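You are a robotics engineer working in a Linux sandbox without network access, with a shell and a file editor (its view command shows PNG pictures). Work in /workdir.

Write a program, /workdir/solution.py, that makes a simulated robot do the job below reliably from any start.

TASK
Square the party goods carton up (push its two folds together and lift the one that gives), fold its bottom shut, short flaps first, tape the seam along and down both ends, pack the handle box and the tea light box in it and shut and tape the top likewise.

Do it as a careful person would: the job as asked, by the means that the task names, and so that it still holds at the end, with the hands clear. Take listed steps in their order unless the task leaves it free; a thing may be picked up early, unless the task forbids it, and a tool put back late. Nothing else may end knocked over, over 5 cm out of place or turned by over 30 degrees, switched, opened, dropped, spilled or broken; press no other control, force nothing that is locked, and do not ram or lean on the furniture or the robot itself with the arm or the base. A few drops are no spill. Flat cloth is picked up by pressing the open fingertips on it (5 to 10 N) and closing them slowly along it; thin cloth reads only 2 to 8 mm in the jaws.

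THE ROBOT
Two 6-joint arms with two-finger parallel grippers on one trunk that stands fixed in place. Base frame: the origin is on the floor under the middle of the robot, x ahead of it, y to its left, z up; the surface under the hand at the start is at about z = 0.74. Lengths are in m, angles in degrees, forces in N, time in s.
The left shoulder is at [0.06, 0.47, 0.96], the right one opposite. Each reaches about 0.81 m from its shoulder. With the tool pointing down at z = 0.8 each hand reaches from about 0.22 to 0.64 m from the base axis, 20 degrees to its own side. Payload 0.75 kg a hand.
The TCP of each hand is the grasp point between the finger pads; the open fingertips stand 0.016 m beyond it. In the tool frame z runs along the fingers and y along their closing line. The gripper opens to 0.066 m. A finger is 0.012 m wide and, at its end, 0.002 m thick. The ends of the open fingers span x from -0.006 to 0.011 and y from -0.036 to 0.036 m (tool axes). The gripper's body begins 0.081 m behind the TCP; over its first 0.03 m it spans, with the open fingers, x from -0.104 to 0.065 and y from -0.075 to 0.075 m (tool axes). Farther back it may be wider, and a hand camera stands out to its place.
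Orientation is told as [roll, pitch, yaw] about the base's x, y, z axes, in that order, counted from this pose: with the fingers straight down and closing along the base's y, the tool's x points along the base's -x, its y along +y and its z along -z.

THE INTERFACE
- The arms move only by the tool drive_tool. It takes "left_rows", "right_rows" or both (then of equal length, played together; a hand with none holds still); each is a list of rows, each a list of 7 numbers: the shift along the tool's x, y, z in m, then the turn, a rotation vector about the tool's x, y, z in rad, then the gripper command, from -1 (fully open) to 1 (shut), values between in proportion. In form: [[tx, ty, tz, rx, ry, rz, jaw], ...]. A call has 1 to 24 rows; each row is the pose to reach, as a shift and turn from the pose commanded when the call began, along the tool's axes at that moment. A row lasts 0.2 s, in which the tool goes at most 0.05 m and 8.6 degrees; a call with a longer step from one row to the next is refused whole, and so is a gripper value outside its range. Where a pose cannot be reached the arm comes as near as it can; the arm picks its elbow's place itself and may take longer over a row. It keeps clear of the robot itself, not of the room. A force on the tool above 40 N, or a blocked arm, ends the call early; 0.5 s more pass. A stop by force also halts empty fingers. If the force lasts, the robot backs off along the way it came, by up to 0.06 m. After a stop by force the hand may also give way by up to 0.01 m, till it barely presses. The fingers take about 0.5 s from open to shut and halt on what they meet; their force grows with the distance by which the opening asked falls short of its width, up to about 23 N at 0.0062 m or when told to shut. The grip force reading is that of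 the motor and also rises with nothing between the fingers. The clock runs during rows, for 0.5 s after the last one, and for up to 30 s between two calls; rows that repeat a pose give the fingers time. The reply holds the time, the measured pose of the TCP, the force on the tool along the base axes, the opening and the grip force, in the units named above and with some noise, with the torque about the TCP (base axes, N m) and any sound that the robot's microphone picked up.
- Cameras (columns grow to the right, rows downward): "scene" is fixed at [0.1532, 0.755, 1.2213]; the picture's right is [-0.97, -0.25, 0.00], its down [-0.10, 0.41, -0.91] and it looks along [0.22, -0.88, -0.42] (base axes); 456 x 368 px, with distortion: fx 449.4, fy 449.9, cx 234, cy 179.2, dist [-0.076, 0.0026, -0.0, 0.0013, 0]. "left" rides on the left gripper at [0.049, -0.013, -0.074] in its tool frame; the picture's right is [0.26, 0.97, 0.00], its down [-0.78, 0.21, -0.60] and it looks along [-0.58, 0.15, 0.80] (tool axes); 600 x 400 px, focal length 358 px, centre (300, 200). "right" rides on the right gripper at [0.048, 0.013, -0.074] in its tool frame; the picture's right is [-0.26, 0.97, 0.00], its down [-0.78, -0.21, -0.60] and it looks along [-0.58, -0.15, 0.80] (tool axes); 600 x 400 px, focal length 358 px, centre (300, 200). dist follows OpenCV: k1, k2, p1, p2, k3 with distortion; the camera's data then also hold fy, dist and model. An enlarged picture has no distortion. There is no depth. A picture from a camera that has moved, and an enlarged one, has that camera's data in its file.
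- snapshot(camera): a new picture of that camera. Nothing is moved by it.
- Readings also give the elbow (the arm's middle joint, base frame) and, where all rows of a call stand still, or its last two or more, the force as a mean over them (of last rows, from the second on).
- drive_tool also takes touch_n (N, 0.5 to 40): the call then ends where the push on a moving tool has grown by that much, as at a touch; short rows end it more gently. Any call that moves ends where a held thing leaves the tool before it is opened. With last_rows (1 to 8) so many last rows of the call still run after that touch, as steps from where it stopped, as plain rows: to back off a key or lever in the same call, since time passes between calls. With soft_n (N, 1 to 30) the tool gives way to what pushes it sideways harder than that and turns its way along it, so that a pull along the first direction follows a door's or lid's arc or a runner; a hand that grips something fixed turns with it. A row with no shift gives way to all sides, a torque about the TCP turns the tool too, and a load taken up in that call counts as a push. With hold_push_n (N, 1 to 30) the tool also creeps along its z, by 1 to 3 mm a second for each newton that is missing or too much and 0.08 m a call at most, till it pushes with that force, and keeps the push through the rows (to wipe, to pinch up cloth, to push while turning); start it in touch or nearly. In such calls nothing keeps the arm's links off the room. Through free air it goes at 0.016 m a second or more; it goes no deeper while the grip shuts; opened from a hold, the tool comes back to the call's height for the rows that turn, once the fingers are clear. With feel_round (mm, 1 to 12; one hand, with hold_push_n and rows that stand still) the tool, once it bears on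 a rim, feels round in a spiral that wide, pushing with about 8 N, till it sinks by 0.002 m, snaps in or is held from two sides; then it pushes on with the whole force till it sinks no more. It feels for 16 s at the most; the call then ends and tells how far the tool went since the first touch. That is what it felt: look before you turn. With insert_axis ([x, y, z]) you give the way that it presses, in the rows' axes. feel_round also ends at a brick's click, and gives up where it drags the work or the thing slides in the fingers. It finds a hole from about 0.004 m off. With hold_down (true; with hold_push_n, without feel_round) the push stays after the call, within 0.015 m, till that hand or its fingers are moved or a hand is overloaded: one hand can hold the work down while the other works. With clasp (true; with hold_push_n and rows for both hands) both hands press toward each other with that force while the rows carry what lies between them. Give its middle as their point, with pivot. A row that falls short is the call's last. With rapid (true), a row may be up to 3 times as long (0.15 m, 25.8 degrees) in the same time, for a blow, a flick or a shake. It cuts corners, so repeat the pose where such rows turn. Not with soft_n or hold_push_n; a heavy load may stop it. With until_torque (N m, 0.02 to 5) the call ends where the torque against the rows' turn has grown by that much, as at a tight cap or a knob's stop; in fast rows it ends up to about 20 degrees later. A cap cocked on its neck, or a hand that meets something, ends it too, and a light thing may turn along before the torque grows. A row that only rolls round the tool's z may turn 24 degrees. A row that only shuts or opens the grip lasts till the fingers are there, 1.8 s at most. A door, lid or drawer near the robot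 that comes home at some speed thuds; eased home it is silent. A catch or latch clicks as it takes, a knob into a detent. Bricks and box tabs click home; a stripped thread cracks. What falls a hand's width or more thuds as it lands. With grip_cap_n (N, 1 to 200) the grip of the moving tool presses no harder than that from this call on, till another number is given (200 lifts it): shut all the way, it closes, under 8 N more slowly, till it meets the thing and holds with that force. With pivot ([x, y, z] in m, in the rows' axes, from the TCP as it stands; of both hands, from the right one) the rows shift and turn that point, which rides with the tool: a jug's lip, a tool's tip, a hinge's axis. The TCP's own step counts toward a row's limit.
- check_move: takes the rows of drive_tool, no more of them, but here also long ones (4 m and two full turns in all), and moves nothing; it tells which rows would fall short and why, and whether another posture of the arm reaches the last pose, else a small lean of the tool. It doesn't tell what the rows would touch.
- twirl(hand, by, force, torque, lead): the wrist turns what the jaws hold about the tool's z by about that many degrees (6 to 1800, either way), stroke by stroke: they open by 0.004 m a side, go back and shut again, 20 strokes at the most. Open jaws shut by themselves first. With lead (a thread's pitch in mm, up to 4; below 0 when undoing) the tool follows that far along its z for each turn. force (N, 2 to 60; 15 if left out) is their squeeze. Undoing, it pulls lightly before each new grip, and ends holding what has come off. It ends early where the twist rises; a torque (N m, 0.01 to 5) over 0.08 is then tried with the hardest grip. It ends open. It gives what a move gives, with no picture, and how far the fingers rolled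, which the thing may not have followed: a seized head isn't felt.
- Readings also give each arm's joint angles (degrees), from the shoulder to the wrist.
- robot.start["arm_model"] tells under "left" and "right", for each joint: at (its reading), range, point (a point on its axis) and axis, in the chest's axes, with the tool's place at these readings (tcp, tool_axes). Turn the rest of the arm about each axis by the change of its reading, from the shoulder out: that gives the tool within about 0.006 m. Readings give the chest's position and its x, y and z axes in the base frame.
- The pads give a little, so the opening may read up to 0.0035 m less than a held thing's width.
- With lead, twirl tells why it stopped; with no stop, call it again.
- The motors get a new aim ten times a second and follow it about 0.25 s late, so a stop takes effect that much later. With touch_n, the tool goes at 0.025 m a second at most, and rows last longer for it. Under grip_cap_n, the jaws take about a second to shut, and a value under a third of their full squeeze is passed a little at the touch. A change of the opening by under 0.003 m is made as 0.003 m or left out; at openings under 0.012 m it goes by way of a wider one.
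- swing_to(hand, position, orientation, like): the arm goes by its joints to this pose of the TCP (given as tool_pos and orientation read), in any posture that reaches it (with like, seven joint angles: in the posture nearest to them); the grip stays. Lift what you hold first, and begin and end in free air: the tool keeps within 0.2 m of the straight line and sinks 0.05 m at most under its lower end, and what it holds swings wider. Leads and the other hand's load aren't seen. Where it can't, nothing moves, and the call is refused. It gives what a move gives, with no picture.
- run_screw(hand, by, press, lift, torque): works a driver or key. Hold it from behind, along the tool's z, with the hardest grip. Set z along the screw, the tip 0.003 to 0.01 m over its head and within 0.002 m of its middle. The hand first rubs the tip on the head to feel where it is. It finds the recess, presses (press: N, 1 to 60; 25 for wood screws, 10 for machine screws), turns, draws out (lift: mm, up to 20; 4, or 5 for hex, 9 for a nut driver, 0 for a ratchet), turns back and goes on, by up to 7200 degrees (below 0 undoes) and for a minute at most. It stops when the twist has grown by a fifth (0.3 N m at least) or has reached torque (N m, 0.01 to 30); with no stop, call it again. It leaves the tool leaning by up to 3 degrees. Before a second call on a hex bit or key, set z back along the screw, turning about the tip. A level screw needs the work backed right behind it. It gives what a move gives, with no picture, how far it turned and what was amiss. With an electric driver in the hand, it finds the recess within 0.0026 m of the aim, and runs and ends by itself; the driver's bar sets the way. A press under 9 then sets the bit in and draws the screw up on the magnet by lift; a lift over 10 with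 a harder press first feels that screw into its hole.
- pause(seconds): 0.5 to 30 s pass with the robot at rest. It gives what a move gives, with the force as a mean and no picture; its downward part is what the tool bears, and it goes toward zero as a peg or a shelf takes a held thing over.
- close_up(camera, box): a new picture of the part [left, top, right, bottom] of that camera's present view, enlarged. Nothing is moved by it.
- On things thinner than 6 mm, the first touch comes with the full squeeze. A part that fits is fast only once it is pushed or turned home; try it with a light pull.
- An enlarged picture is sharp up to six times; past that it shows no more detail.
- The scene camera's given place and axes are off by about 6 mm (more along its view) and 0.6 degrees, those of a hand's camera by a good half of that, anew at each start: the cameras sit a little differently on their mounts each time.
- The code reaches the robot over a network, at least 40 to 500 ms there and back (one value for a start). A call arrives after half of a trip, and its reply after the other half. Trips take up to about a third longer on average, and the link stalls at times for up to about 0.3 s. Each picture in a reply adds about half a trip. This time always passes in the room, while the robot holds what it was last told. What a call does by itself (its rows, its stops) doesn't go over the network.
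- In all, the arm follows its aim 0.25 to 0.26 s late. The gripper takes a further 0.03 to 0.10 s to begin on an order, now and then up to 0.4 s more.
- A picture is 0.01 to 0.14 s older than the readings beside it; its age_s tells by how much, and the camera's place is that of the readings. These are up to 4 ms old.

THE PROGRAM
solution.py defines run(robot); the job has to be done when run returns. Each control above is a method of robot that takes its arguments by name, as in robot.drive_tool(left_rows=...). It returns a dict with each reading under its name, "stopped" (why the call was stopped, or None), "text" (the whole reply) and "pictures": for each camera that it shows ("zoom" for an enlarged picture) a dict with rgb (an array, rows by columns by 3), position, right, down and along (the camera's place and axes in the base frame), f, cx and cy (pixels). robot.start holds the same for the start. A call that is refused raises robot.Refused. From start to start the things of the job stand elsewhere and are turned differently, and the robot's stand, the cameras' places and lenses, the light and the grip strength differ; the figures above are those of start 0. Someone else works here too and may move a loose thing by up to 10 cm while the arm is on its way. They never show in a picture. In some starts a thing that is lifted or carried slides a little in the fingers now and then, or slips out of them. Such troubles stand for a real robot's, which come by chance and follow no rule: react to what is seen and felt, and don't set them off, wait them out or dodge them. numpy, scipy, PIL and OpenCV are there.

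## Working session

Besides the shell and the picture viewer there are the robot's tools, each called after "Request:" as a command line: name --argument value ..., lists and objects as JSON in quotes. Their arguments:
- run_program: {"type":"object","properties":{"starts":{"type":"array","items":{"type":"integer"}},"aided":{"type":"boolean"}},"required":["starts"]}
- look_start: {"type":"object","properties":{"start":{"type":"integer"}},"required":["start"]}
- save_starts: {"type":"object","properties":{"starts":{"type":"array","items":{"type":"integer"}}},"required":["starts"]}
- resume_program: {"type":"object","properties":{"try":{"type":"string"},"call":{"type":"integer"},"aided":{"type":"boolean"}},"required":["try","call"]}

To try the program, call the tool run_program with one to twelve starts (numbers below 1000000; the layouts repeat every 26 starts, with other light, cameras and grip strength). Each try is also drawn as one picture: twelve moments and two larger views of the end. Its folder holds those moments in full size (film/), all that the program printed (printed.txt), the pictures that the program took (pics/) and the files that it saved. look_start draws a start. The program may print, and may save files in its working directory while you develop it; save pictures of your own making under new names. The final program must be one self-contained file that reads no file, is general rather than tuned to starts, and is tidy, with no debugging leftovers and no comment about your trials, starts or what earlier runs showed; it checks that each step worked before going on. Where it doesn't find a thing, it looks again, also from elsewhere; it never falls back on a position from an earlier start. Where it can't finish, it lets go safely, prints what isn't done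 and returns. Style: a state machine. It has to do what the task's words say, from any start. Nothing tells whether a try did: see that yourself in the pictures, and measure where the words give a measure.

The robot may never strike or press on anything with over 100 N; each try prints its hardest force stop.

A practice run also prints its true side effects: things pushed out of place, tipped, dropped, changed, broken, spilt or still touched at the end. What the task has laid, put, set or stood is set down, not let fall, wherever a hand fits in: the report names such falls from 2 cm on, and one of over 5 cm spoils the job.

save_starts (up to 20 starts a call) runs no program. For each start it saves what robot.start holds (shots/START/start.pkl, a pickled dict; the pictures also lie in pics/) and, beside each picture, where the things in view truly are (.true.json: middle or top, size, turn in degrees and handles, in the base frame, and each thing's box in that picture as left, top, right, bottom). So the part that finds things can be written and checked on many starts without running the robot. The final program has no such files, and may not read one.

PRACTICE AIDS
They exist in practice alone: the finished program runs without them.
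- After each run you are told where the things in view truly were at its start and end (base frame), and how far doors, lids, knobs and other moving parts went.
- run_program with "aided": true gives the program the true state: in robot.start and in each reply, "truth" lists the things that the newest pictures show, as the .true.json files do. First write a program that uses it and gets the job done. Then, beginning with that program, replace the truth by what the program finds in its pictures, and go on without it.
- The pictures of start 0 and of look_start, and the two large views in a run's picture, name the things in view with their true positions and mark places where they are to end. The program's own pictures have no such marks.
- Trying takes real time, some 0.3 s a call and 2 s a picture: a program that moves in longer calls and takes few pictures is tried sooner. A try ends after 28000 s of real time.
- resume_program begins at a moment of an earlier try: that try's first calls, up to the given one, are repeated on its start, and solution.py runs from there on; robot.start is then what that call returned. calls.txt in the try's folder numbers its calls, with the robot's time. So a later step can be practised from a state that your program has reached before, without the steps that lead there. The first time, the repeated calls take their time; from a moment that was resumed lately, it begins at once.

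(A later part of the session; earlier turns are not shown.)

```bash
cd /workdir && cat src/f_job.py
```

```text
# ---------------------------------------------------------------------------- the job

WORK = {"bottom": Place(0.395, -0.045, 90), "top": Place(0.365, -0.045, 90)}
TAPING = {"bottom": Place(0.365, -0.125, 167), "top": Place(0.39, -0.11, 167)}
TURNED_OVER = Place(0.365, -0.125, 177)
MOST_PAST = vec(0.015, 0.015, 8)
GUN_AREA, BLANK_AREA, BOX_AREA = vec(0.47, -0.61, TABLE), vec(0.40, -0.22, TABLE), vec(0.45, 0.14, TABLE)
FALLING_AREAS = ((vec(0.5, -0.3, TABLE), 100), (vec(0.6, -0.62, TABLE), -125), (vec(0.33, -0.55, TABLE), -125))
LOOKS = ((0, 0.56, vec(0, 0, 0)), (25, 0.6, vec(-0.02, 0.05, 0)), (-25, 0.52, vec(0.04, -0.05, 0)))
OPENINGS = (0.020, 0.0165, 0.0235)
STEPS = ("square the carton up", "fold the bottom shut", "tape the bottom", "pack the handle box",
         "pack the tea light box", "fold the top shut", "tape the top", "put the tape gun back")
MOST_VISITS, MOST_TROUBLES, MOST_PASSES, MOST_FETCHES = 18, 12, 4, 10


class Job:
    """The state machine. Each state returns the name of the next one, or None at the end."""

    def __init__(self, robot):
        self.arms = Arms(robot)
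        self.eyes = Eyes(self.arms)
        self.work = CartonWork(self.arms)
        self.box_work = BoxWork(self.arms, self.eyes)
        self.gun_work = GunWork(self.arms, self.eyes)
        self.taping = None
        self.end = "bottom"
        self.carton = self.gun = self.gun_home = self.blank_goal = None
        self.gun_side, self.gun_fell, self.after_gun = HUB_UP, False, "take_gun"
        self.boxes, self.parked, self.steered, self.folding_order = {}, set(), {}, HANDS
        self.done, self.visits, self.bends = set(), Counter(), Counter()
        self.rips = {end: Counter() for end in RIM}
        self.state = self.failed = "survey"

    def run(self):
        while self.state:
            self.step()
        missing = [step for step in STEPS if step not in self.done]
        print("Not done: " + "; ".join(missing) if missing else "The carton is packed, shut and taped.")

    def step(self):
        state = self.state
        self.visits[self.end, state] += 1
        if self.visited(state) > (MOST_TROUBLES if state == "recover" else MOST_VISITS):
            self.state = "give_up"
            return
        try:
            self.state = getattr(self, state)()
        except Trouble as trouble:
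            print(f"{state}: {trouble}")
            self.failed = self.failed if state == "recover" else state
            self.state = None if state == "give_up" else "recover"

    def visited(self, state):
        return self.visits[self.end, state]

    def to_pack(self):
        return [name for name in BOX_SIZES if "pack the " + name not in self.done]

    # ------------------------------------------------------------------------ looking

    def see(self, target, find, hands=HANDS, azimuth=100):
        """Turns the hands' cameras on target and calls find; where that fails, looks from elsewhere."""
        for turn, distance, shift in LOOKS:
            self.arms.swing(**{hand: viewpoint(hand, target + shift, azimuth + turn, distance) for hand in hands})
            try:
                return find()
            except Unseen as unseen:
                last = unseen
        raise last

    def see_gun(self):
        """Looks where the gun should be. A fallen one is looked for all about, and then looked at squarely."""
        def look(target, azimuth):
            self.gun, self.gun_side = self.see(target, lambda: self.eyes.gun(self.gun_fell), ("right",), azimuth)

        target = self.gun.point(-0.03, z=TABLE) if self.gun else GUN_AREA
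        for target, azimuth in [(target, -125), *FALLING_AREAS * self.gun_fell]:
            with contextlib.suppress(Unseen):
                look(target, azimuth)
                if self.gun_fell and np.linalg.norm(self.gun.point(z=TABLE) - target) > 0.1:
                    look(self.gun.point(-0.03, z=TABLE), -125 if self.gun.y < -0.38 else 100)
                return self.gun
        self.gun_fell = True
        raise Unseen("the tape gun is not seen")

    def see_box(self, name):
        self.boxes.update(self.see(self.boxes[name].point(z=TABLE),
                                   lambda: self.eyes.boxes([name], ("left", "scene")), ("left",)))
        return self.boxes[name]

    def see_lying(self):
        target = self.carton.point(-0.05, z=TABLE + 0.04) if self.carton else BLANK_AREA
        self.carton, opening = self.see(target, lambda: self.eyes.lying(flat=not self.visited("square_up")))
        return opening

    def see_standing(self, *stages, hands=HANDS):
        seen = self.see(self.carton.point(z=RIM[self.end] - 0.06),
                        lambda: self.eyes.standing(self.carton, self.end, stages, hands + ("scene",)), hands)
        self.carton = seen.place
        return seen

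    # ------------------------------------------------------------------------ making ready

    def survey(self):
        self.gun_home = self.see_gun()
        self.blank_goal = Place(0.39, max(-0.09, self.gun.y + 0.503), 90)
        return "make_room"

    def make_room(self):
        """Moves each box that lies in the way, or where it cannot be taken for packing, to the left."""
        self.boxes = self.see(BOX_AREA, lambda: self.eyes.boxes(BOX_SIZES))
        for name in sorted(self.boxes, key=lambda name: self.boxes[name].x):
            room = self.outline(name)[:, 1].min() - self.blank_goal.y
            least, doubt = (0.235, 0) if name in self.parked else (0.26, DOUBT)
            if room < least or not packing_grasp(name, self.boxes[name], doubt):
                self.park(name)
                return "make_room"
        return "place_blank"

    def outline(self, name):
        return self.boxes[name].corners(*BOX_SIZES[name][:2])

    def park(self, name):
        place, others = self.boxes[name], [self.outline(other) for other in self.to_pack() if other != name]
        slots = [Place(x, self.blank_goal.y + y, 0) for y in (0.305, 0.345, 0.385)
                 for x in (0.365, 0.55, 0.34, 0.58, 0.61, 0.46)]
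        slots = [slot._replace(yaw=turn) for slot in slots for turn in (0, 180) if packing_grasp(name, slot, DOUBT)
                 and all(gap_between(slot.corners(*BOX_SIZES[name][:2]), other) > 0.03 for other in others)]
        for grasp, doubt in PARKING_GRASPS:
            level = grasp._replace(roll=0, skew=0)
            if can_grasp(name, place, grasp, doubt):
                for slot in (slot for slot in slots if can_grasp(name, slot, level)):
                    print("park", name, place, grasp, slot)  # DEV
                    self.box_work.pick(name, place, grasp)
                    self.box_work.put(slot, level)
                    self.boxes[name] = slot
                    self.parked.add(name)
                    return
        raise Trouble(f"the {name} cannot be moved out of the way")

    def place_blank(self):
        """Slides the flat carton to where both hands reach its folds."""
        goal = self.blank_goal
        if self.see_lying() > 45:
            return "stand_up"
        if self.carton.distance(goal) < 0.02 and abs(self.carton.yaw - goal.yaw) < 7:
            return "square_up"
        if self.work.drag(self.carton, goal, {"left": 0.07, "right": -0.2}):
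            self.carton = goal
            return "place_blank"
        nearer = Place(min(self.carton.x, goal.x), goal.y, self.carton.yaw)
        if self.work.drag(self.carton, nearer, {"right": BLANK_MIDDLE}):
            self.carton = nearer
            return "place_blank"
        raise Trouble("the flat carton is out of reach")

    # ------------------------------------------------------------------------ shaping the carton

    def square_up(self):
        self.work.raise_fold(self.carton, OPENINGS[(self.visited("square_up") - 1) % len(OPENINGS)])
        return "stand_up"

    def stand_up(self):
        """Rolls the opened carton off its side, so that it stands with its bottom up."""
        opening = self.see_lying()
        if opening < 45:
            return "place_blank"
        self.done.add("square the carton up")
        middle = Place(*self.carton.point(-HALF_WIDTH * cosd(opening))[:2], self.carton.yaw)
        self.work.roll(middle, WORK["bottom"], STAND_UP)
        self.carton = WORK["bottom"]
        return "check_standing"

    def check_standing(self):
        stands = self.see(self.carton.point(z=TABLE + 0.1), lambda: self.eyes.stands(self.carton))
        return "break_short_flaps" if stands else "stand_up"

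    def break_creases(self, flaps, goal):
        """Bends a pair of flaps in and notes whether they were felt to give."""
        fresh = not self.bends[self.end, flaps.wall] and self.visits[self.end, "missed"] < 2
        self.visits[self.end, "missed"] += fresh
        gave = self.work.break_creases(flaps, self.carton, goal, RIM[self.end], fresh)
        self.visits[self.end, "missed"] = 0
        self.bends[self.end, flaps.wall] += 2 if gave else 1
        self.carton = goal

    def broken(self, flaps, angle):
        """Whether flaps that are seen to lean in by angle are past their first resistance."""
        return self.bends[self.end, flaps.wall] >= (2 if angle > 10 else 4)

    def break_short_flaps(self):
        """Gets the carton square, to where both hands work on it, and its short flaps past their first resistance."""
        seen = self.see_standing(UPRIGHT, *[BROKEN] * (self.visited("break_short_flaps") > 1))
        if self.broken(SHORT_FLAPS, seen.short_flaps[1]):
            return "crease_short_flaps"
        self.break_creases(SHORT_FLAPS, WORK[self.end])
        return "break_short_flaps"

    def crease_short_flaps(self):
        self.work.crease_short_flaps(self.carton, RIM[self.end])
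        self.bends[self.end, "down"] += 1
        return "check_short_flaps"

    def check_short_flaps(self):
        """The short flaps have to be seen to stay down, or to have been felt twice against their walls."""
        self.carton, down = self.see(self.carton.point(z=RIM[self.end] - 0.06),
                                     lambda: self.eyes.short_flaps(self.carton, self.end))
        return "turn_for_taping" if self.bends[self.end, "down"] >= (1 if down else 2) else "crease_short_flaps"

    def steer_to(self, goal, seen, within):
        """Takes the carton to goal, by a long flap while these stand up; tells whether it was there already.

        The hands truly lie a little off their readings, so each further go aims past the goal by what the last missed.
        """
        aim, goes = self.steered.pop(goal, (goal, 0))
        miss, within = vec(*goal) - seen.place, within * (1 + 0.15 * goes)
        if math.hypot(*miss[:2]) < within and abs(miss[2]) < 400 * within:
            return True
        if goes:
            aim = Place(*(vec(*goal) + np.clip(vec(*aim) - goal + 0.7 * miss, -MOST_PAST, MOST_PAST)))
        if self.bends[self.end, LONG_FLAPS.wall]:
            self.work.roll(seen.place, aim, CARRY_LEVEL[self.end])
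        else:
            self.work.steer(seen.place, aim, RIM[self.end])
        self.carton, self.steered[goal] = aim, (aim, goes + 1)
        return False

    def turn_for_taping(self):
        """Turns the seam's line toward the robot and takes the long flaps past their first resistance."""
        bends = self.bends[self.end, LONG_FLAPS.wall]
        seen = self.see_standing(CREASED, *[AJAR, SPRUNG] * (bends > 0), *[CLOSED] * bool(self.rips[self.end]))
        self.bends[self.end, LONG_FLAPS.wall] = max(bends, int(max(seen.long_flaps) > 22))
        if not self.steer_to(TAPING[self.end], seen, 0.04 if self.rips[self.end] else 0.025):
            return "turn_for_taping"
        if self.broken(LONG_FLAPS, min(seen.long_flaps)):
            self.folding_order = HANDS if seen.long_flaps[1] > seen.long_flaps[0] + 4 else HANDS[::-1]
            return "fold_long_flaps"
        self.break_creases(LONG_FLAPS, TAPING[self.end])
        return "turn_for_taping"

    def fold_long_flaps(self):
        before = self.carton
        self.work.shut_long_flaps(before, RIM[self.end], self.folding_order)
        if self.see_standing(CLOSED, SPRUNG, hands=("right",)).place.distance(before) > 0.045:
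            raise Trouble("the carton has slid away under the hands")
        if not self.eyes.seam_closed(self.carton, self.end):
            raise Trouble("a long flap has escaped the hand")
        self.done.add(f"fold the {self.end} shut")
        return "take_gun"

    # ------------------------------------------------------------------------ taping

    def take_gun(self):
        """The gun's home is where it was found, or where someone else has since moved it."""
        work, self.after_gun = self.gun_work, "take_gun"
        self.see_gun()
        if self.gun_side != HUB_UP:
            raise Trouble("the tape gun does not lie with its hub up")
        self.gun, trim = work.hover(self.gun, HUB_UP, work.upright)
        if not self.gun_fell and (self.taping is None or self.gun.distance(self.gun_home) > 0.05):
            self.gun_home = self.gun
        self.done.discard("put the tape gun back")
        self.taping = Taping(self.arms, self.eyes, self.carton, self.end, self.rips[self.end])
        work.take(self.gun, trim)
        work.carry_out(self.gun)
        work.lying, self.after_gun = None, "check_tape"
        return "tape_far_end"

    def tape_far_end(self):
        """Tapes up the far wall and on to the seam, till the tape holds the flaps for the left hand."""
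        taping = self.taping
        taping.line_up()
        taping.wall("far", taping.up_far_wall)
        taping.over_far_edge()
        if not taping.rips["top"]:
            raise Trouble("the tape has not stuck on the seam")
        return "tape_seam"

    def tape_seam(self):
        self.work.lift_left()
        self.work.watch_from_left(self.carton, TOP[self.end])
        self.taping.watch(self.eyes.roller_on_top)
        self.taping.roll_to(0.025, self.eyes.roller_on_top)
        self.work.steady(self.carton, TOP[self.end])
        self.taping.roll_to(0.085)
        return "tape_near_end"

    def tape_near_end(self):
        self.taping.off_near_edge()
        self.taping.wall("near", self.taping.up_near_wall)
        self.taping.cut()
        self.work.lift_left()
        return "return_gun"

    def return_gun(self):
        self.gun_work.carry_back(self.gun_home)
        self.gun_work.put_back(self.gun_home, self.taping.roller)
        self.gun = self.gun_home
        return "check_gun_home"

    def gun_at(self, place):
        return self.gun.distance(place) < 0.03 and abs(wrap(self.gun.yaw - place.yaw)) < 15

    def check_gun_home(self):
        if self.visited("fetch_gun") >= MOST_FETCHES:
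            return self.after_gun
        self.see_gun()
        if self.gun_side != HUB_UP or not self.gun_at(self.gun_home):
            return "fetch_gun"
        return "gun_is_home"

    def fetch_gun(self):
        """Makes one move toward getting the gun home. The look from afar is rough, so it looks from close by first."""
        work, side = self.gun_work, self.gun_side
        if side == ON_EDGE:
            work.tip_over(self.gun)
            return "check_gun_home"
        goal = self.gun_home if side == HUB_UP else in_the_open(self.gun_home, self.gun_home.yaw + 180)
        if side == HUB_DOWN and self.gun.distance(goal) < 0.06 and abs(wrap(self.gun.yaw - goal.yaw)) < 40:
            work.turn_over(*work.hover(self.gun._replace(yaw=self.gun.yaw % 360), side, work.upright))
            return "check_gun_home"
        grasp = work.sliding_grasp(self.gun)
        self.gun, trim = work.hover(self.gun, side, grasp)
        if side == HUB_UP and self.gun_at(goal):
            self.arms.move(right=grasp(self.gun, 0.16))
            return "gun_is_home"
        work.slide(self.gun, trim, grasp, goal)
        self.gun = goal
        return "check_gun_home"

    def gun_is_home(self):
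        self.done.add("put the tape gun back")
        self.gun_fell = False
        return self.after_gun

    def check_tape(self):
        """The flaps have to lie flat, the seam has to look taped, and the tape must have been heard on both walls."""
        rips, flat = self.rips[self.end], min(self.see_standing(CLOSED, SPRUNG).long_flaps) > 70
        print("rips", dict(rips))  # DEV
        if min(rips["far"], rips["near"]) >= 2:
            self.work.watch_from_left(self.carton, TOP[self.end])
            with contextlib.suppress(Unseen):
                if self.eyes.bare_seam(self.carton, self.end) < 0.008:
                    self.done.add(f"tape the {self.end}")
                    flat = True
        if not flat:
            self.done.discard(f"fold the {self.end} shut")
        if f"tape the {self.end}" not in self.done and self.visited("check_tape") < MOST_PASSES:
            return "turn_for_taping"
        return "turn_over" if flat and self.end == "bottom" else None

    # ------------------------------------------------------------------------ packing

    def turn_over(self):
        self.work.roll(self.see_standing(CLOSED, SPRUNG).place, TURNED_OVER, TURN_OVER)
        self.carton, self.end = TURNED_OVER, "top"
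        return "turn_back"

    def turn_back(self):
        return "pack" if self.steer_to(WORK["top"], self.see_standing(UPRIGHT), 0.015) else "turn_back"

    def pack(self):
        name = self.to_pack()[0]
        carton, place = self.see_standing(UPRIGHT).place, self.see_box(name)
        self.visits[self.end, name] += 1
        grasp = packing_grasp(name, place, DOUBT) or (self.visited(name) < 3 and packing_grasp(name, place))
        if not grasp:
            self.park(name)
            self.visits[self.end, name] = 0
            return "pack"
        self.box_work.pick(name, place, grasp)
        self.box_work.pack(carton, PACKING_LEAN if len(self.to_pack()) == 2 else -PACKING_LEAN)
        return "check_packed"

    def check_packed(self):
        name = self.to_pack()[0]
        self.box_work.look_into(self.carton)
        if self.eyes.packed(name, self.carton):
            self.done.add("pack the " + name)
        return "pack" if self.to_pack() else "break_short_flaps"

    # ------------------------------------------------------------------------ when something goes wrong

    def free_hands(self):
        """Sets down what the hands hold, but for a gun that is already over the carton, and lifts them clear.

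        While the right hand is still to take the gun, the left one stays on the flaps and renews its press.
        """
        self.box_work.set_down()
        self.gun_work.lay_down()
        if self.failed in FETCHING_STATES and self.after_gun == "take_gun":
            self.work.press()
            self.arms.retreat(("right",))
        elif self.failed not in GUN_STATES or not holds_gun(self.arms):
            self.arms.retreat()
        elif self.failed != "return_gun":
            self.taping.withdraw()
            self.arms.retreat(("left",))

    def recover(self):
        """Frees the hands and names the state that takes the failed one up again."""
        self.free_hands()
        if self.failed in GUN_STATES and holds_gun(self.arms):
            return "return_gun"
        if self.failed in GUN_STATES + FETCHING_STATES:
            self.gun_fell = True
            return "check_gun_home"
        return RESUMING.get(self.failed, self.failed)

    def give_up(self):
        with contextlib.suppress(Trouble):
            self.free_hands()
        if self.failed in GUN_STATES and holds_gun(self.arms):
            self.return_gun()
        self.arms.retreat()
        return None


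GUN_STATES = ("tape_far_end", "tape_seam", "tape_near_end", "return_gun")
FETCHING_STATES = ("take_gun", "check_gun_home", "fetch_gun")
RESUMING = {"square_up": "place_blank", "stand_up": "check_standing", "crease_short_flaps": "check_short_flaps",
            "fold_long_flaps": "turn_for_taping", "pack": "check_packed"}


def run(robot):
    Job(robot).run()
```

```bash
cd /workdir && cat src/a_base.py
```

```text
"""Erects the party goods carton, tapes its bottom, packs the two boxes and tapes its top.

The job is a state machine (see Job): each state looks, acts, checks its result and names the
next state. Lengths are in m, angles in degrees, forces in N, all in the robot's base frame.
"""
import contextlib
import copy
import itertools
import math
from collections import Counter, namedtuple

import cv2
import numpy as np
from scipy import ndimage
from scipy.spatial.transform import Rotation

TABLE = 0.74
HANDS = ("left", "right")
SIDE = {"left": 1.0, "right": -1.0}

# The carton: outer half sizes, wall height, flap length, and the flat blank about its front wall.
HALF_LENGTH, HALF_WIDTH, WALL, FLAP, BOARD = 0.1235, 0.0885, 0.121, 0.085, 0.0035
FOLDS = {"left": 0.12, "right": -0.29}
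RIM_INVERTED = TABLE + FLAP + WALL
RIM_UPRIGHT = TABLE + 2 * BOARD + WALL
RIM = {"bottom": RIM_INVERTED, "top": RIM_UPRIGHT}
TOP = {end: rim + BOARD for end, rim in RIM.items()}
BOX_SIZES = {"handle box": (0.15, 0.055, 0.038), "tea light box": (0.125, 0.045, 0.036)}
BOX_COLOURS = {"handle box": "purple", "tea light box": "orange"}

# The tape gun as it lies, from the middle of its roll and the table: where it is gripped, and its roller.
GUN_GRIP, GUN_ROLLER = np.array([-0.118, -0.0265, 0.029]), np.array([0.105, -0.06, 0.029])
ROLLER_RADIUS, ROLLER_END, TAPE_WIDTH = 0.012, 0.027, 0.048


class Trouble(Exception):
    """A step did not work out."""


class Unseen(Trouble):
    """A thing is not in the pictures where it was looked for."""


class Dropped(Trouble):
    """What the hand held has left it."""


# ---------------------------------------------------------------------------- geometry

def vec(*values):
    return np.array(values, float)


UP = vec(0, 0, 1)


def sind(angle):
    return math.sin(math.radians(angle))


def cosd(angle):
    return math.cos(math.radians(angle))


def wrap(angle, period=360):
    return (angle + period / 2) % period - period / 2


def unit(v):
    return np.asarray(v, float) / np.linalg.norm(v)


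def heading(azimuth):
    return vec(cosd(azimuth), sind(azimuth), 0)


def azimuth_of(v):
    return math.degrees(math.atan2(v[1], v[0]))


def rot_x(angle):
    c, s = cosd(angle), sind(angle)
    return np.array([[1, 0, 0], [0, c, -s], [0, s, c]])


def rot_y(angle):
    c, s = cosd(angle), sind(angle)
    return np.array([[c, 0, s], [0, 1, 0], [-s, 0, c]])


def rot_z(angle):
    c, s = cosd(angle), sind(angle)
    return np.array([[c, -s, 0], [s, c, 0], [0, 0, 1]])


def rotvec(matrix):
    return Rotation.from_matrix(matrix).as_rotvec()


def turned(vector):
    return Rotation.from_rotvec(vector).as_matrix()


class Place(namedtuple("Place", "x y yaw")):
    """Where a thing stands on the table."""

    def point(self, along=0.0, across=0.0, z=0.0):
        return vec(self.x, self.y, 0) + rot_z(self.yaw) @ vec(along, across, z)

    def local(self, point):
        return (point - self.point()) @ rot_z(self.yaw)

    def distance(self, other):
        return math.hypot(self.x - other.x, self.y - other.y)

    def toward(self, other, share):
        return Place(*(a + (b - a) * share for a, b in zip(self, other)))

    def corners(self, length, width):
        return np.array([self.point(a * length / 2, b * width / 2)
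                         for a, b in ((1, 1), (-1, 1), (-1, -1), (1, -1))])


# ---------------------------------------------------------------------------- the arms

Pose = namedtuple("Pose", "p R jaw")
OPEN, SHUT = -1.0, 1.0
TIP = vec(0.003, 0, 0.016)
TOOL_DOWN = np.diag([-1.0, 1.0, -1.0])
SHOULDER = {"left": vec(0.06, 0.47, 0.96), "right": vec(0.06, -0.47, 0.96)}
UPPER_ARM, FOREARM, HAND = math.hypot(0.3, 0.06), 0.3, 0.1997
ELBOW_OFFSET = math.degrees(math.atan2(0.06, 0.3))
WRIST_TO_TOOL = np.array([[0, 0, 1.0], [0, 1, 0], [-1, 0, 0]])
JOINT_LOW, JOINT_HIGH = vec(-175, -104, 2, -175, -105, -175), vec(175, 70, 178, 175, 126, 175)
STIFFNESS = vec(85, 240, 350, 140, 600, 20)


def jaw_for(width):
    return float(np.clip(1 - 2 * width / 0.066, OPEN, SHUT))


def leaning(azimuth, tilt, roll=0):
    """Tool axes with the wrist leaning by tilt toward azimuth and the closing line level.

    With roll 0 the hand's camera is on the lower side, with roll 180 on the upper side.
    """
    return rot_z(azimuth + 180) @ rot_y(-tilt) @ TOOL_DOWN @ rot_z(roll)


def tip_at(point, axes, jaw):
    return Pose(point - axes @ TIP, axes, jaw)


def shifted(pose, shift):
    return pose._replace(p=pose.p + shift)


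RESTING = {hand: Pose(vec(0.30, 0.30 * SIDE[hand], 1.20), leaning(100 * SIDE[hand], 18), OPEN) for hand in HANDS}


def forward(hand, q):
    """The tool's place and axes at the joint angles q."""
    side = -SIDE[hand]
    base = rot_z(side * q[0])
    forearm = base @ rot_y(q[1] + q[2] - 90)
    wrist = SHOULDER[hand] + base @ rot_y(q[1] + ELBOW_OFFSET) @ UP * UPPER_ARM + forearm[:, 0] * FOREARM
    axes = forearm @ rot_x(side * q[3]) @ rot_y(q[4]) @ rot_x(side * q[5]) @ WRIST_TO_TOOL
    return wrist + axes[:, 2] * HAND, axes


def stretch(hand, pose):
    """How far the wrist is from the shoulder."""
    return np.linalg.norm(pose.p - pose.R[:, 2] * HAND - SHOULDER[hand])


def posture(hand, pose, margin=0.0):
    """The joint angles for a pose, with the wrist bent forward, or None where it is out of reach."""
    side, reach = -SIDE[hand], stretch(hand, pose)
    if not 0.1 < reach < UPPER_ARM + FOREARM - 1e-4:
        return None
    wrist = pose.p - pose.R[:, 2] * HAND - SHOULDER[hand]
    at_shoulder = math.acos((UPPER_ARM ** 2 + reach ** 2 - FOREARM ** 2) / (2 * UPPER_ARM * reach))
    at_elbow = math.acos((UPPER_ARM ** 2 + FOREARM ** 2 - reach ** 2) / (2 * UPPER_ARM * FOREARM))
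    swing = azimuth_of(wrist)
    lift = math.degrees(math.atan2(math.hypot(*wrist[:2]), wrist[2]) - at_shoulder) - ELBOW_OFFSET
    bend = 180 - math.degrees(at_elbow) + ELBOW_OFFSET
    m = (rot_z(swing) @ rot_y(lift + bend - 90)).T @ pose.R @ WRIST_TO_TOOL.T
    q = vec(side * swing, lift, bend, side * math.degrees(math.atan2(m[1, 0], -m[2, 0])),
            math.degrees(math.acos(np.clip(m[0, 0], -1, 1))), side * math.degrees(math.atan2(m[0, 1], m[0, 2])))
    return q if min((q - JOINT_LOW).min(), (JOINT_HIGH - q).min()) >= margin else None


def within_reach(hand, *poses):
    """Whether the arm takes all these poses with something to spare."""
    postures = [posture(hand, pose, 4) for pose in poses]
    return (all(q is not None and q[4] > 12 for q in postures)
            and all(stretch(hand, pose) < 0.596 for pose in poses)
            and all(np.abs(a - b).max() < 120 for a, b in zip(postures, postures[1:])))


def drawn_in(hand, pose):
    """The pose, brought level toward the shoulder as far as is needed to reach it."""
    toward = unit((SHOULDER[hand] - pose.p) * (1, 1, 0))
    poses = [shifted(pose, distance * toward) for distance in np.arange(0, 0.15, 0.005)]
    return next((near for near in poses if stretch(hand, near) < 0.598), poses[-1])


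def viewpoint(hand, target, azimuth, distance):
    """A pose from which the hand's camera sees target between the open fingers, as nearly as asked as may be."""
    sight = unit(vec(-0.47, 0.12 * SIDE[hand], 0.88))
    camera = vec(0.049, -0.013 * SIDE[hand], -0.074)
    for turn, nearer, tilt in itertools.product((0, -15, 15, -30, 30), (0, 0.05, 0.1),
                                                (15, 20, 25, 30, 35, 40, 45, 10, 5, 0)):
        axes = leaning((azimuth + turn) * SIDE[hand], tilt)
        pose = Pose(target - axes @ ((distance - nearer) * sight + camera), axes, OPEN)
        if pose.p[0] > 0.22 and abs(pose.p[1]) < 0.6 and pose.p[2] > 1.02 and within_reach(hand, pose):
            return pose
    return RESTING[hand]


def pushing(hand, pose, force, point=TIP):
    """The command at which the soft joints keep the hand at pose while its point exerts force."""
    q = posture(hand, pose, -10)
    if q is None:
        raise Trouble(f"the {hand} hand cannot reach where it has to push")

    def place(angles):
        p, axes = forward(hand, angles)
        return p + axes @ point

    jacobian = np.array([place(q + 0.01 * e) - place(q) for e in np.eye(6)]) / math.radians(0.01)
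    return Pose(*forward(hand, q + np.degrees(jacobian @ force / STIFFNESS)), pose.jaw)


class Arms:
    """Drives the hands through poses in the base frame and keeps the latest readings."""

    def __init__(self, robot):
        self.robot = robot
        self.readings = robot.start
        self.heard = ""
        self.command = {hand: self.pose(hand, OPEN) for hand in HANDS}

    def call(self, tool, **arguments):
        try:
            reply = getattr(self.robot, tool)(**arguments)
        except self.robot.Refused as refusal:
            raise Trouble(f"the robot refused: {refusal}") from refusal
        if "left_tool_pos" in reply:
            self.readings = reply
        self.heard += " ".join(line for line in reply["text"].splitlines() if line.startswith("heard"))
        return reply

    def listen(self):
        """The sounds since the last time of asking."""
        heard, self.heard = self.heard, ""
        return heard

    def pose(self, hand, jaw=None):
        turn = Rotation.from_euler("xyz", self.readings[hand + "_orientation"], degrees=True)
        return Pose(vec(*self.readings[hand + "_tool_pos"]), turn.as_matrix() @ TOOL_DOWN, jaw)

    def tip(self, hand):
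        pose = self.pose(hand)
        return pose.p + pose.R @ TIP

    def width(self, hand):
        return self.readings[hand + "_width"]

    def force(self, hand):
        return vec(*self.readings[hand + "_wrist_force"])

    def torque(self, hand):
        return vec(*self.readings[hand + "_ft_torque"])

    def move(self, left=None, right=None, step=0.035, turn=7.0, hold=1, **options):
        """Goes in straight lines through a pose, or a list of poses, for each hand that is given."""
        paths = {hand: path if isinstance(path, list) else [path]
                 for hand, path in zip(HANDS, (left, right)) if path is not None}
        rows = {hand: [self.command[hand]] for hand in paths}
        for index in range(max(len(path) for path in paths.values())):
            legs = {}
            for hand, path in paths.items():
                start, goal = rows[hand][-1], path[min(index, len(path) - 1)]
                legs[hand] = start, goal, rotvec(start.R.T @ goal.R)
            count = max(max(np.linalg.norm(goal.p - start.p) / step, math.degrees(np.linalg.norm(arc)) / turn)
                        for start, goal, arc in legs.values())
            count = max(1, math.ceil(count - 1e-6))
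            for hand, (start, goal, arc) in legs.items():
                rows[hand] += [Pose(start.p + (goal.p - start.p) * share, start.R @ turned(arc * share), goal.jaw)
                               for share in np.arange(1, count + 1) / count]
        rows = {hand: poses[1:] + poses[-1:] * hold for hand, poses in rows.items()}
        for hand, poses in rows.items():
            if posture(hand, poses[-1]) is None:
                raise Trouble(f"the {hand} hand cannot reach {poses[-1].p.round(3)}")
        for first in range(0, len(next(iter(rows.values()))), 24):
            self.drive({hand: poses[first:first + 24] for hand, poses in rows.items()}, options)

    def drive(self, rows, options):
        arguments = dict(options)
        for hand, poses in rows.items():
            p, axes, _ = self.command[hand]
            arguments[hand + "_rows"] = [
                [float(v) for v in (*((pose.p - p) @ axes), *rotvec(axes.T @ pose.R), pose.jaw)] for pose in poses]
        loads = {hand: np.linalg.norm(self.force(hand)) for hand in HANDS if hand not in rows}
        reply = self.call("drive_tool", **arguments)
        for hand, load in loads.items():
            # The robot eases off a resting hand that is overloaded, and does not say so.
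            if load > 30 and np.linalg.norm(self.force(hand)) < 6:
                self.command[hand] = self.pose(hand, self.command[hand].jaw)
        stop = reply["stopped"] or next((line for line in reply["text"].splitlines() if "out of reach" in line), None)
        self.command.update({hand: poses[-1] for hand, poses in rows.items()})
        if stop:
            for hand in HANDS if reply["stopped"] else rows:
                self.command[hand] = self.pose(hand, self.command[hand].jaw)
            raise (Dropped if "left the tool" in stop else Trouble)(stop.split(";")[0])

    def both(self, path_of, **options):
        self.move(**{hand: path_of(hand) for hand in HANDS}, **options)

    def swing(self, left=None, right=None, step=0.035, turn=7.0):
        """Goes by the joints to a pose for each hand that is given."""
        goals = {hand: goal for hand, goal in zip(HANDS, (left, right)) if goal is not None}
        ends = {}
        for hand, goal in goals.items():
            start, end = posture(hand, self.command[hand], -10), posture(hand, goal)
            if start is None:
                start = np.delete(self.readings[hand + "_joint angles"], 2)
            if end is None:
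                raise Trouble(f"the {hand} hand cannot reach {goal.p.round(3)}")
            ends[hand] = start, end
        for count in itertools.count(2):
            paths = {hand: [Pose(*forward(hand, start + (end - start) * share), goals[hand].jaw)
                            for share in np.linspace(0, 1, count + 1)] for hand, (start, end) in ends.items()}
            if all(np.linalg.norm(b.p - a.p) < step and math.degrees(np.linalg.norm(rotvec(a.R.T @ b.R))) < turn
                   for path in paths.values() for a, b in zip(path, path[1:])):
                break
        self.move(**{hand: path[1:] for hand, path in paths.items()}, step=step, turn=turn)

    def settle(self, axes=(1, 1, 1), tolerance=0.0015, **goals):
        """Corrects the commands till the hands read where they should; returns the corrections."""
        for _ in range(4):
            errors = {hand: (goal.p - self.pose(hand).p) * axes for hand, goal in goals.items()}
            if all(np.abs(error).max() < tolerance for error in errors.values()):
                break
            self.move(**{hand: shifted(self.command[hand], np.clip(error, -0.012, 0.012))
                         for hand, error in errors.items()})
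        return {hand: self.command[hand].p - goal.p for hand, goal in goals.items()}

    def grip(self, hand, jaw, hold=3, **options):
        self.move(**{hand: self.command[hand]._replace(jaw=jaw)}, hold=hold, **options)

    def retreat(self, hands=HANDS):
        """Lets go, draws the hands back along their fingers and lifts them clear of everything on the table."""
        for hand in hands:
            if self.width(hand) < 0.064 and self.width(hand) > 0.001:
                self.grip(hand, OPEN, grip_cap_n=200)
        for rise in (0.0, 0.1, 0.2, 0.3):
            goals = {}
            for hand in hands:
                pose = self.pose(hand, self.command[hand].jaw)
                back = shifted(pose, min(0.1, 1.08 - pose.p[2]) * UP if rise else -0.04 * pose.R[:, 2])
                back = drawn_in(hand, back)
                if pose.p[2] < 1.05 and posture(hand, back) is not None:
                    goals[hand] = back
            if goals:
                self.move(**goals, step=0.02)
        self.swing(**{hand: RESTING[hand] for hand in hands})
        for hand in hands:
            self.name_pose(hand)

    def name_pose(self, hand):
        """Gives the robot the commanded pose outright, since a stop by force shifts the one that rows count from."""
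        p, axes, _ = self.command[hand]
        orientation = Rotation.from_matrix(axes @ TOOL_DOWN).as_euler("xyz", degrees=True)
        self.call("swing_to", hand=hand, position=p.tolist(), orientation=orientation.tolist(),
                  like=list(self.readings[hand + "_joint angles"]))
```

```bash
cd /workdir && ls runs/151_start150 | head -50; cut -c1-220 runs/151_start150/log.txt | head -90
```

```text
at_000_survey.pkl
at_003_make_room.pkl
at_024_make_room.pkl
at_045_make_room.pkl
at_049_place_blank.pkl
at_069_place_blank.pkl
at_073_square_up.pkl
at_096_stand_up.pkl
at_110_check_standing.pkl
at_114_break_short_flaps.pkl
at_133_break_short_flaps.pkl
at_152_break_short_flaps.pkl
at_156_crease_short_flaps.pkl
at_166_check_short_flaps.pkl
at_170_turn_for_taping.pkl
at_174_recover.pkl
at_177_turn_for_taping.pkl
at_181_recover.pkl
at_184_turn_for_taping.pkl
at_188_recover.pkl
at_191_turn_for_taping.pkl
at_195_recover.pkl
at_198_turn_for_taping.pkl
at_202_recover.pkl
at_205_turn_for_taping.pkl
at_209_recover.pkl
at_212_turn_for_taping.pkl
at_216_recover.pkl
at_219_turn_for_taping.pkl
at_223_recover.pkl
at_226_turn_for_taping.pkl
at_230_recover.pkl
at_233_turn_for_taping.pkl
at_237_recover.pkl
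at_240_turn_for_taping.pkl
at_244_recover.pkl
at_247_turn_for_taping.pkl
at_251_recover.pkl
at_254_turn_for_taping.pkl
at_258_recover.pkl
calls.txt
film
film.png
log.txt
look_003_gun.pkl
look_007_boxes.pkl
look_011_box_below.pkl
look_014_box_below.pkl
look_028_boxes.pkl
look_032_box_below.pkl
== [0] bottom survey t=0
   [3] gun side 0 (396 -502 4.0) sup 0.76
== [3] bottom make_room t=3
   [7] boxes h(324 61 -14.7) t(446 263 -85.5) sup 0.81 0.94
park handle box Place(x=np.float64(0.3240411638080948), y=np.float64(0.061381085886432964), yaw=np.float64(-14.660520809109322)) Grasp(flip=0, pitch=10, roll=0, skew=0, offset=0) Place(x=0.58, y=np.float64(0.306389868332
   [11] box_below h(323 70 -14.6) sup 0.97 0.97
   [14] box_below h(325 65 -14.5) sup 0.96 0.97
== [24] bottom make_room t=41
   [28] boxes h(570 295 0.3) t(447 263 -85.9) sup 0.97 0.94
park tea light box Place(x=np.float64(0.44714144785561866), y=np.float64(0.26291915723007114), yaw=np.float64(-85.93909967972701)) Grasp(flip=0, pitch=10, roll=0, skew=0, offset=0) Place(x=0.365, y=np.float64(0.306389868
   [32] box_below t(451 260 -86.6) sup 0.96 0.96
   [36] box_below t(450 260 -86.5) sup 0.97 0.97
== [45] bottom make_room t=76
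   [49] boxes h(571 296 0.4) t(370 300 1.1) sup 0.98 0.94
== [49] bottom place_blank t=80
   [53] lying (331 -144 101.0) open 2  sup 0.92
== [69] bottom place_blank t=110
   [73] lying (383 -7 93.8) open 2  sup 0.97
== [73] bottom square_up t=112
span 0.0096
gave 0.02150087299640907
== [96] bottom stand_up t=158
   [100] lying (381 -44 97.6) open 68  sup 0.26 0.79 0.86 0.86
span 0.015
span 0.0044
== [110] bottom check_standing t=190
   [114] stands True sup 0.87 0.87 0.12 0.43 0.43 0.46
== [114] bottom break_short_flaps t=195
   [118] standing (369 -46 88.8) skew -4 short [4. 0.] long [ 1. -1.] |  sup 0.87 0.88
flap 0.0023
flap 0.0025
flap held back 0.029
== [133] bottom break_short_flaps t=224
   [137] standing (403 -48 93.1) skew -8 short [28. 22.] long [-1. -1.] |  sup 0.80 0.80 0.69
flap held back 0.005
== [152] bottom break_short_flaps t=251
   [156] standing (398 40 93.1) skew -9 short [35. 23.] long [-1. -1.] |  sup 0.68 0.73 0.68
== [156] bottom crease_short_flaps t=254
== [166] bottom check_short_flaps t=279
      sunk [np.float32(2.54), np.float32(2.99)]
   [170] short_flaps (402 47 91.6) True |  sup 0.72 0.76 0.72
== [170] bottom turn_for_taping t=284
   [174] standing (403 47 91.6) skew -2 short [92. 91.] long [-2. -2.] |  sup 0.74 0.76
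   !! ('the right hand cannot reach [0.316 0.044 1.087]',) [('turn_for_taping', 2177), ('steer_to', 2168), ('steer', 1206), ('swing', 330)]
turn_for_taping: the right hand cannot reach [0.316 0.044 1.087]
== [174] bottom recover t=287
   left [0.2941 0.3496 1.2305] [16.8, -14.9, 0.0, 73.1, 15.2, 114.1, -55.8] [-1.1, -0.7, -6.5] 0.0659
   right [ 0.2914 -0.2545  1.2334] [36.5, -6.9, 0.0, 64.4, 11.0, 110.9, -38.6] [-4.7, -4.6, -8.0] 0.0659
== [177] bottom turn_for_taping t=291
   [181] standing (402 47 91.6) skew -2 short [92. 88.] long [-2. -1.] |  sup 0.73 0.76
   !! ('the right hand cannot reach [0.316 0.045 1.087]',) [('turn_for_taping', 2177), ('steer_to', 2168), ('steer', 1206), ('swing', 330)]
turn_for_taping: the right hand cannot reach [0.316 0.045 1.087]
== [181] bottom recover t=293
   left [0.2959 0.3457 1.2275] [18.0, -14.2, 0.0, 73.0, 14.4, 114.0, -55.1] [-3.8, 0.8, -7.3] 0.0659
   right [ 0.296  -0.2517  1.2278] [36.3, -6.0, 0.0, 64.5, 11.1, 110.7, -38.6] [-5.2, -4.0, -8.4] 0.0659
== [184] bottom turn_for_taping t=297
   [188] standing (402 48 91.5) skew -2 short [91. 85.] long [-2. -1.] |  sup 0.74 0.76
   !! ('the right hand cannot reach [0.316 0.045 1.087]',) [('turn_for_taping', 2177), ('steer_to', 2168), ('steer', 1206), ('swing', 330)]
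turn_for_taping: the right hand cannot reach [0.316 0.045 1.087]
== [188] bottom recover t=298
   left [0.2963 0.3468 1.2288] [17.7, -14.0, 0.0, 72.5, 14.5, 114.4, -55.5] [-5.1, 1.0, -6.9] 0.0659
   right [ 0.2958 -0.2519  1.2277] [36.4, -5.8, 0.0, 64.3, 11.0, 111.0, -38.7] [-5.0, -4.5, -9.2] 0.0659
== [191] bottom turn_for_taping t=302
   [195] standing (403 48 91.5) skew -2 short [ 90. 105.] long [-2. -1.] |  sup 0.76 0.74
   !! ('the right hand cannot reach [0.316 0.045 1.087]',) [('turn_for_taping', 2177), ('steer_to', 2168), ('steer', 1206), ('swing', 330)]
turn_for_taping: the right hand cannot reach [0.316 0.045 1.087]
== [195] bottom recover t=304
   left [0.2955 0.3466 1.2279] [17.7, -14.0, 0.0, 72.7, 14.6, 114.6, -55.5] [-4.2, -0.5, -6.0] 0.0659
   right [ 0.2959 -0.251   1.2282] [36.4, -5.7, 0.0, 64.1, 11.1, 111.1, -38.6] [-4.8, -3.5, -8.7] 0.0659
== [198] bottom turn_for_taping t=308
   [202] standing (402 47 91.6) skew -2 short [ 91. 109.] long [-2. -1.] |  sup 0.74 0.76
   !! ('the right hand cannot reach [0.316 0.044 1.087]',) [('turn_for_taping', 2177), ('steer_to', 2168), ('steer', 1206), ('swing', 330)]
turn_for_taping: the right hand cannot reach [0.316 0.044 1.087]
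== [202] bottom recover t=309
   left [0.2948 0.3456 1.2298] [18.0, -14.0, 0.0, 72.3, 14.5, 114.7, -55.0] [-3.6, 1.3, -7.1] 0.0659
   right [ 0.2962 -0.2507  1.2261] [36.4, -5.9, 0.0, 64.9, 11.2, 110.5, -38.6] [-4.7, -3.6, -8.5] 0.0659
== [205] bottom turn_for_taping t=314
   [209] standing (404 46 91.7) skew -2 short [ 92. 110.] long [-2. -2.] |  sup 0.76 0.76
   !! ('the right hand cannot reach [0.317 0.043 1.087]',) [('turn_for_taping', 2177), ('steer_to', 2168), ('steer', 1206), ('swing', 330)]
turn_for_taping: the right hand cannot reach [0.317 0.043 1.087]
== [209] bottom recover t=315
   left [0.2948 0.3455 1.2294] [18.1, -14.0, 0.0, 72.4, 14.5, 114.7, -54.8] [-3.5, 0.2, -6.4] 0.0659
   right [ 0.2963 -0.2537  1.2278] [36.0, -5.9, 0.0, 64.4, 11.2, 111.2, -39.2] [-5.5, -3.2, -7.3] 0.0659
== [212] bottom turn_for_taping t=319
   [216] standing (403 47 91.6) skew -2 short [91. 90.] long [-1. -2.] |  sup 0.74 0.74
   !! ('the right hand cannot reach [0.316 0.044 1.087]',) [('turn_for_taping', 2177), ('steer_to', 2168), ('steer', 1206), ('swing', 330)]
turn_for_taping: the right hand cannot reach [0.316 0.044 1.087]
== [216] bottom recover t=320
   left [0.2949 0.3435 1.227 ] [18.6, -14.0, 0.0, 72.9, 14.3, 114.2, -54.9] [-2.7, 1.1, -6.0] 0.0659
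   right [ 0.2978 -0.2558  1.2279] [35.4, -5.9, 0.0, 64.4, 11.3, 111.3, -39.6] [-4.3, -4.3, -7.7] 0.0659
```

```bash
cd /workdir && grep -n "top break_short_flaps" runs/151_start154/log.txt | head -2; awk '/top check_packed/{c++} c>=2' runs/151_start154/log.txt | cut -c1-200 | head -60
```

```text
135:== [421] top break_short_flaps t=848
144:== [447] top break_short_flaps t=897
== [418] top check_packed t=841
      colour area 0.9
   [421] packed True sup 
== [421] top break_short_flaps t=848
   [426] standing (362 -46 88.6) skew 3 short [3. 5.] long [-5.  5.] |  sup 0.93 0.93
flap 0.0027
flap 0.0026
   !! ('stopped in row 2 (right hand): the force on the tool passed its limit at 46 N (the readings are from after the stop)',) [('break_short_flaps', 2140), ('break_creases', 2126), ('break_creases',
break_short_flaps: stopped in row 2 (right hand): the force on the tool passed its limit at 46 N (the readings are from after the stop)
== [439] top recover t=882
   left [0.4324 0.0704 0.932 ] [48.7, 25.2, 0.0, 82.5, -6.1, 49.2, 58.1] [-3.0, 2.0, -2.2] 0.041
   right [ 0.4105 -0.1554  0.9251] [42.5, 12.8, 0.0, 102.8, -2.0, 42.0, 49.2] [-3.7, -3.4, -0.9] 0.0354
== [447] top break_short_flaps t=897
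   [451] standing (406 -45 83.1) skew 3 short [6. 9.] long [-3.  5.] |  sup 0.91 0.91 0.91
flap 0.0026
flap 0.0025
flap held back 0.078
== [469] top break_short_flaps t=934
   [473] standing (416 -48 86.5) skew 3 short [5. 6.] long [-5.  5.] |  sup 0.92 0.92 0.91
flap held back 0.152
== [491] top break_short_flaps t=972
   [495] standing (368 -32 85.2) skew 3 short [24. 13.] long [-1.  4.] |  sup 0.94 0.93 0.94
== [495] top crease_short_flaps t=976
== [505] top check_short_flaps t=1004
      sunk [np.float32(0.1), np.float32(0.36)]
   [509] short_flaps (381 -26 79.9) False |  sup 0.92 0.79 0.92
== [509] top crease_short_flaps t=1009
== [519] top check_short_flaps t=1038
      sunk [np.float32(0.1), np.float32(0.43)]
   [523] short_flaps (385 -15 76.3) False |  sup 0.90 0.81 0.90
== [523] top turn_for_taping t=1043
   [527] standing (386 -17 76.2) skew 3 short [95. 95.] long [-4. -9.] |  sup 0.71 0.82
flap 0.0025
== [538] top turn_for_taping t=1074
   [542] standing (395 -126 160.6) skew 1 short [95. 95.] long [ 7. -8.] |  sup 0.77 0.77
flap 0.0032
flap 0.003
   !! ('stopped in row 2 (left hand): the arm was blocked (hand on something outside)',) [('turn_for_taping', 2182), ('break_creases', 2126), ('break_creases', 1245), ('drive', 316)]
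turn_for_taping: stopped in row 2 (left hand): the arm was blocked (hand on something outside)
== [558] top recover t=1108
   left [ 0.452  -0.0128  0.9342] [53.4, 33.7, 0.0, 72.2, -12.5, 38.6, 62.3] [2.4, -1.6, -1.1] 0.0303
   right [ 0.3747 -0.1646  0.9322] [53.2, 4.2, 0.0, 119.0, -41.9, 31.3, 109.6] [-1.2, -1.6, -0.4] 0.0412
== [566] top turn_for_taping t=1125
   [570] standing (440 -101 154.8) skew 2 short [95. 95.] long [ 5. -0.] |  sup 0.76 0.76
flap 0.0025
== [578] top turn_for_taping t=1146
   [582] standing (400 -110 162.8) skew 2 short [95. 95.] long [ 6. -0.] |  sup 0.78 0.78
flap 0.0031
flap 0.0029
   !! ('stopped in row 2 (left hand): the arm was blocked (hand on something outside)',) [('turn_for_taping', 2182), ('break_creases', 2126), ('break_creases', 1245), ('drive', 316)]
turn_for_taping: stopped in row 2 (left hand): the arm was blocked (hand on something outside)
== [596] top recover t=1178
   left [ 0.442  -0.011   0.9426] [52.9, 32.1, 0.0, 72.7, -6.4, 40.5, 54.7] [1.0, 1.4, -0.2] 0.0303
   right [ 0.3638 -0.1613  0.939 ] [52.5, 2.3, 0.0, 118.8, -31.2, 31.0, 96.3] [-1.2, -3.5, -0.5] 0.0289
== [603] top turn_for_taping t=1193
   [607] standing (439 -101 154.1) skew 2 short [95. 96.] long [ 4. -1.] |  sup 0.75 0.75
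flap 0.0025
== [617] top turn_for_taping t=1215
   [621] standing (403 -111 162.8) skew 2 short [95. 95.] long [ 6. -1.] |  sup 0.78 0.78
   !! ('stopped in row 2 (left hand): the arm was blocked (hand on something outside)',) [('turn_for_taping', 2182), ('break_creases', 2126), ('break_creases', 1245), ('drive', 316)]
```

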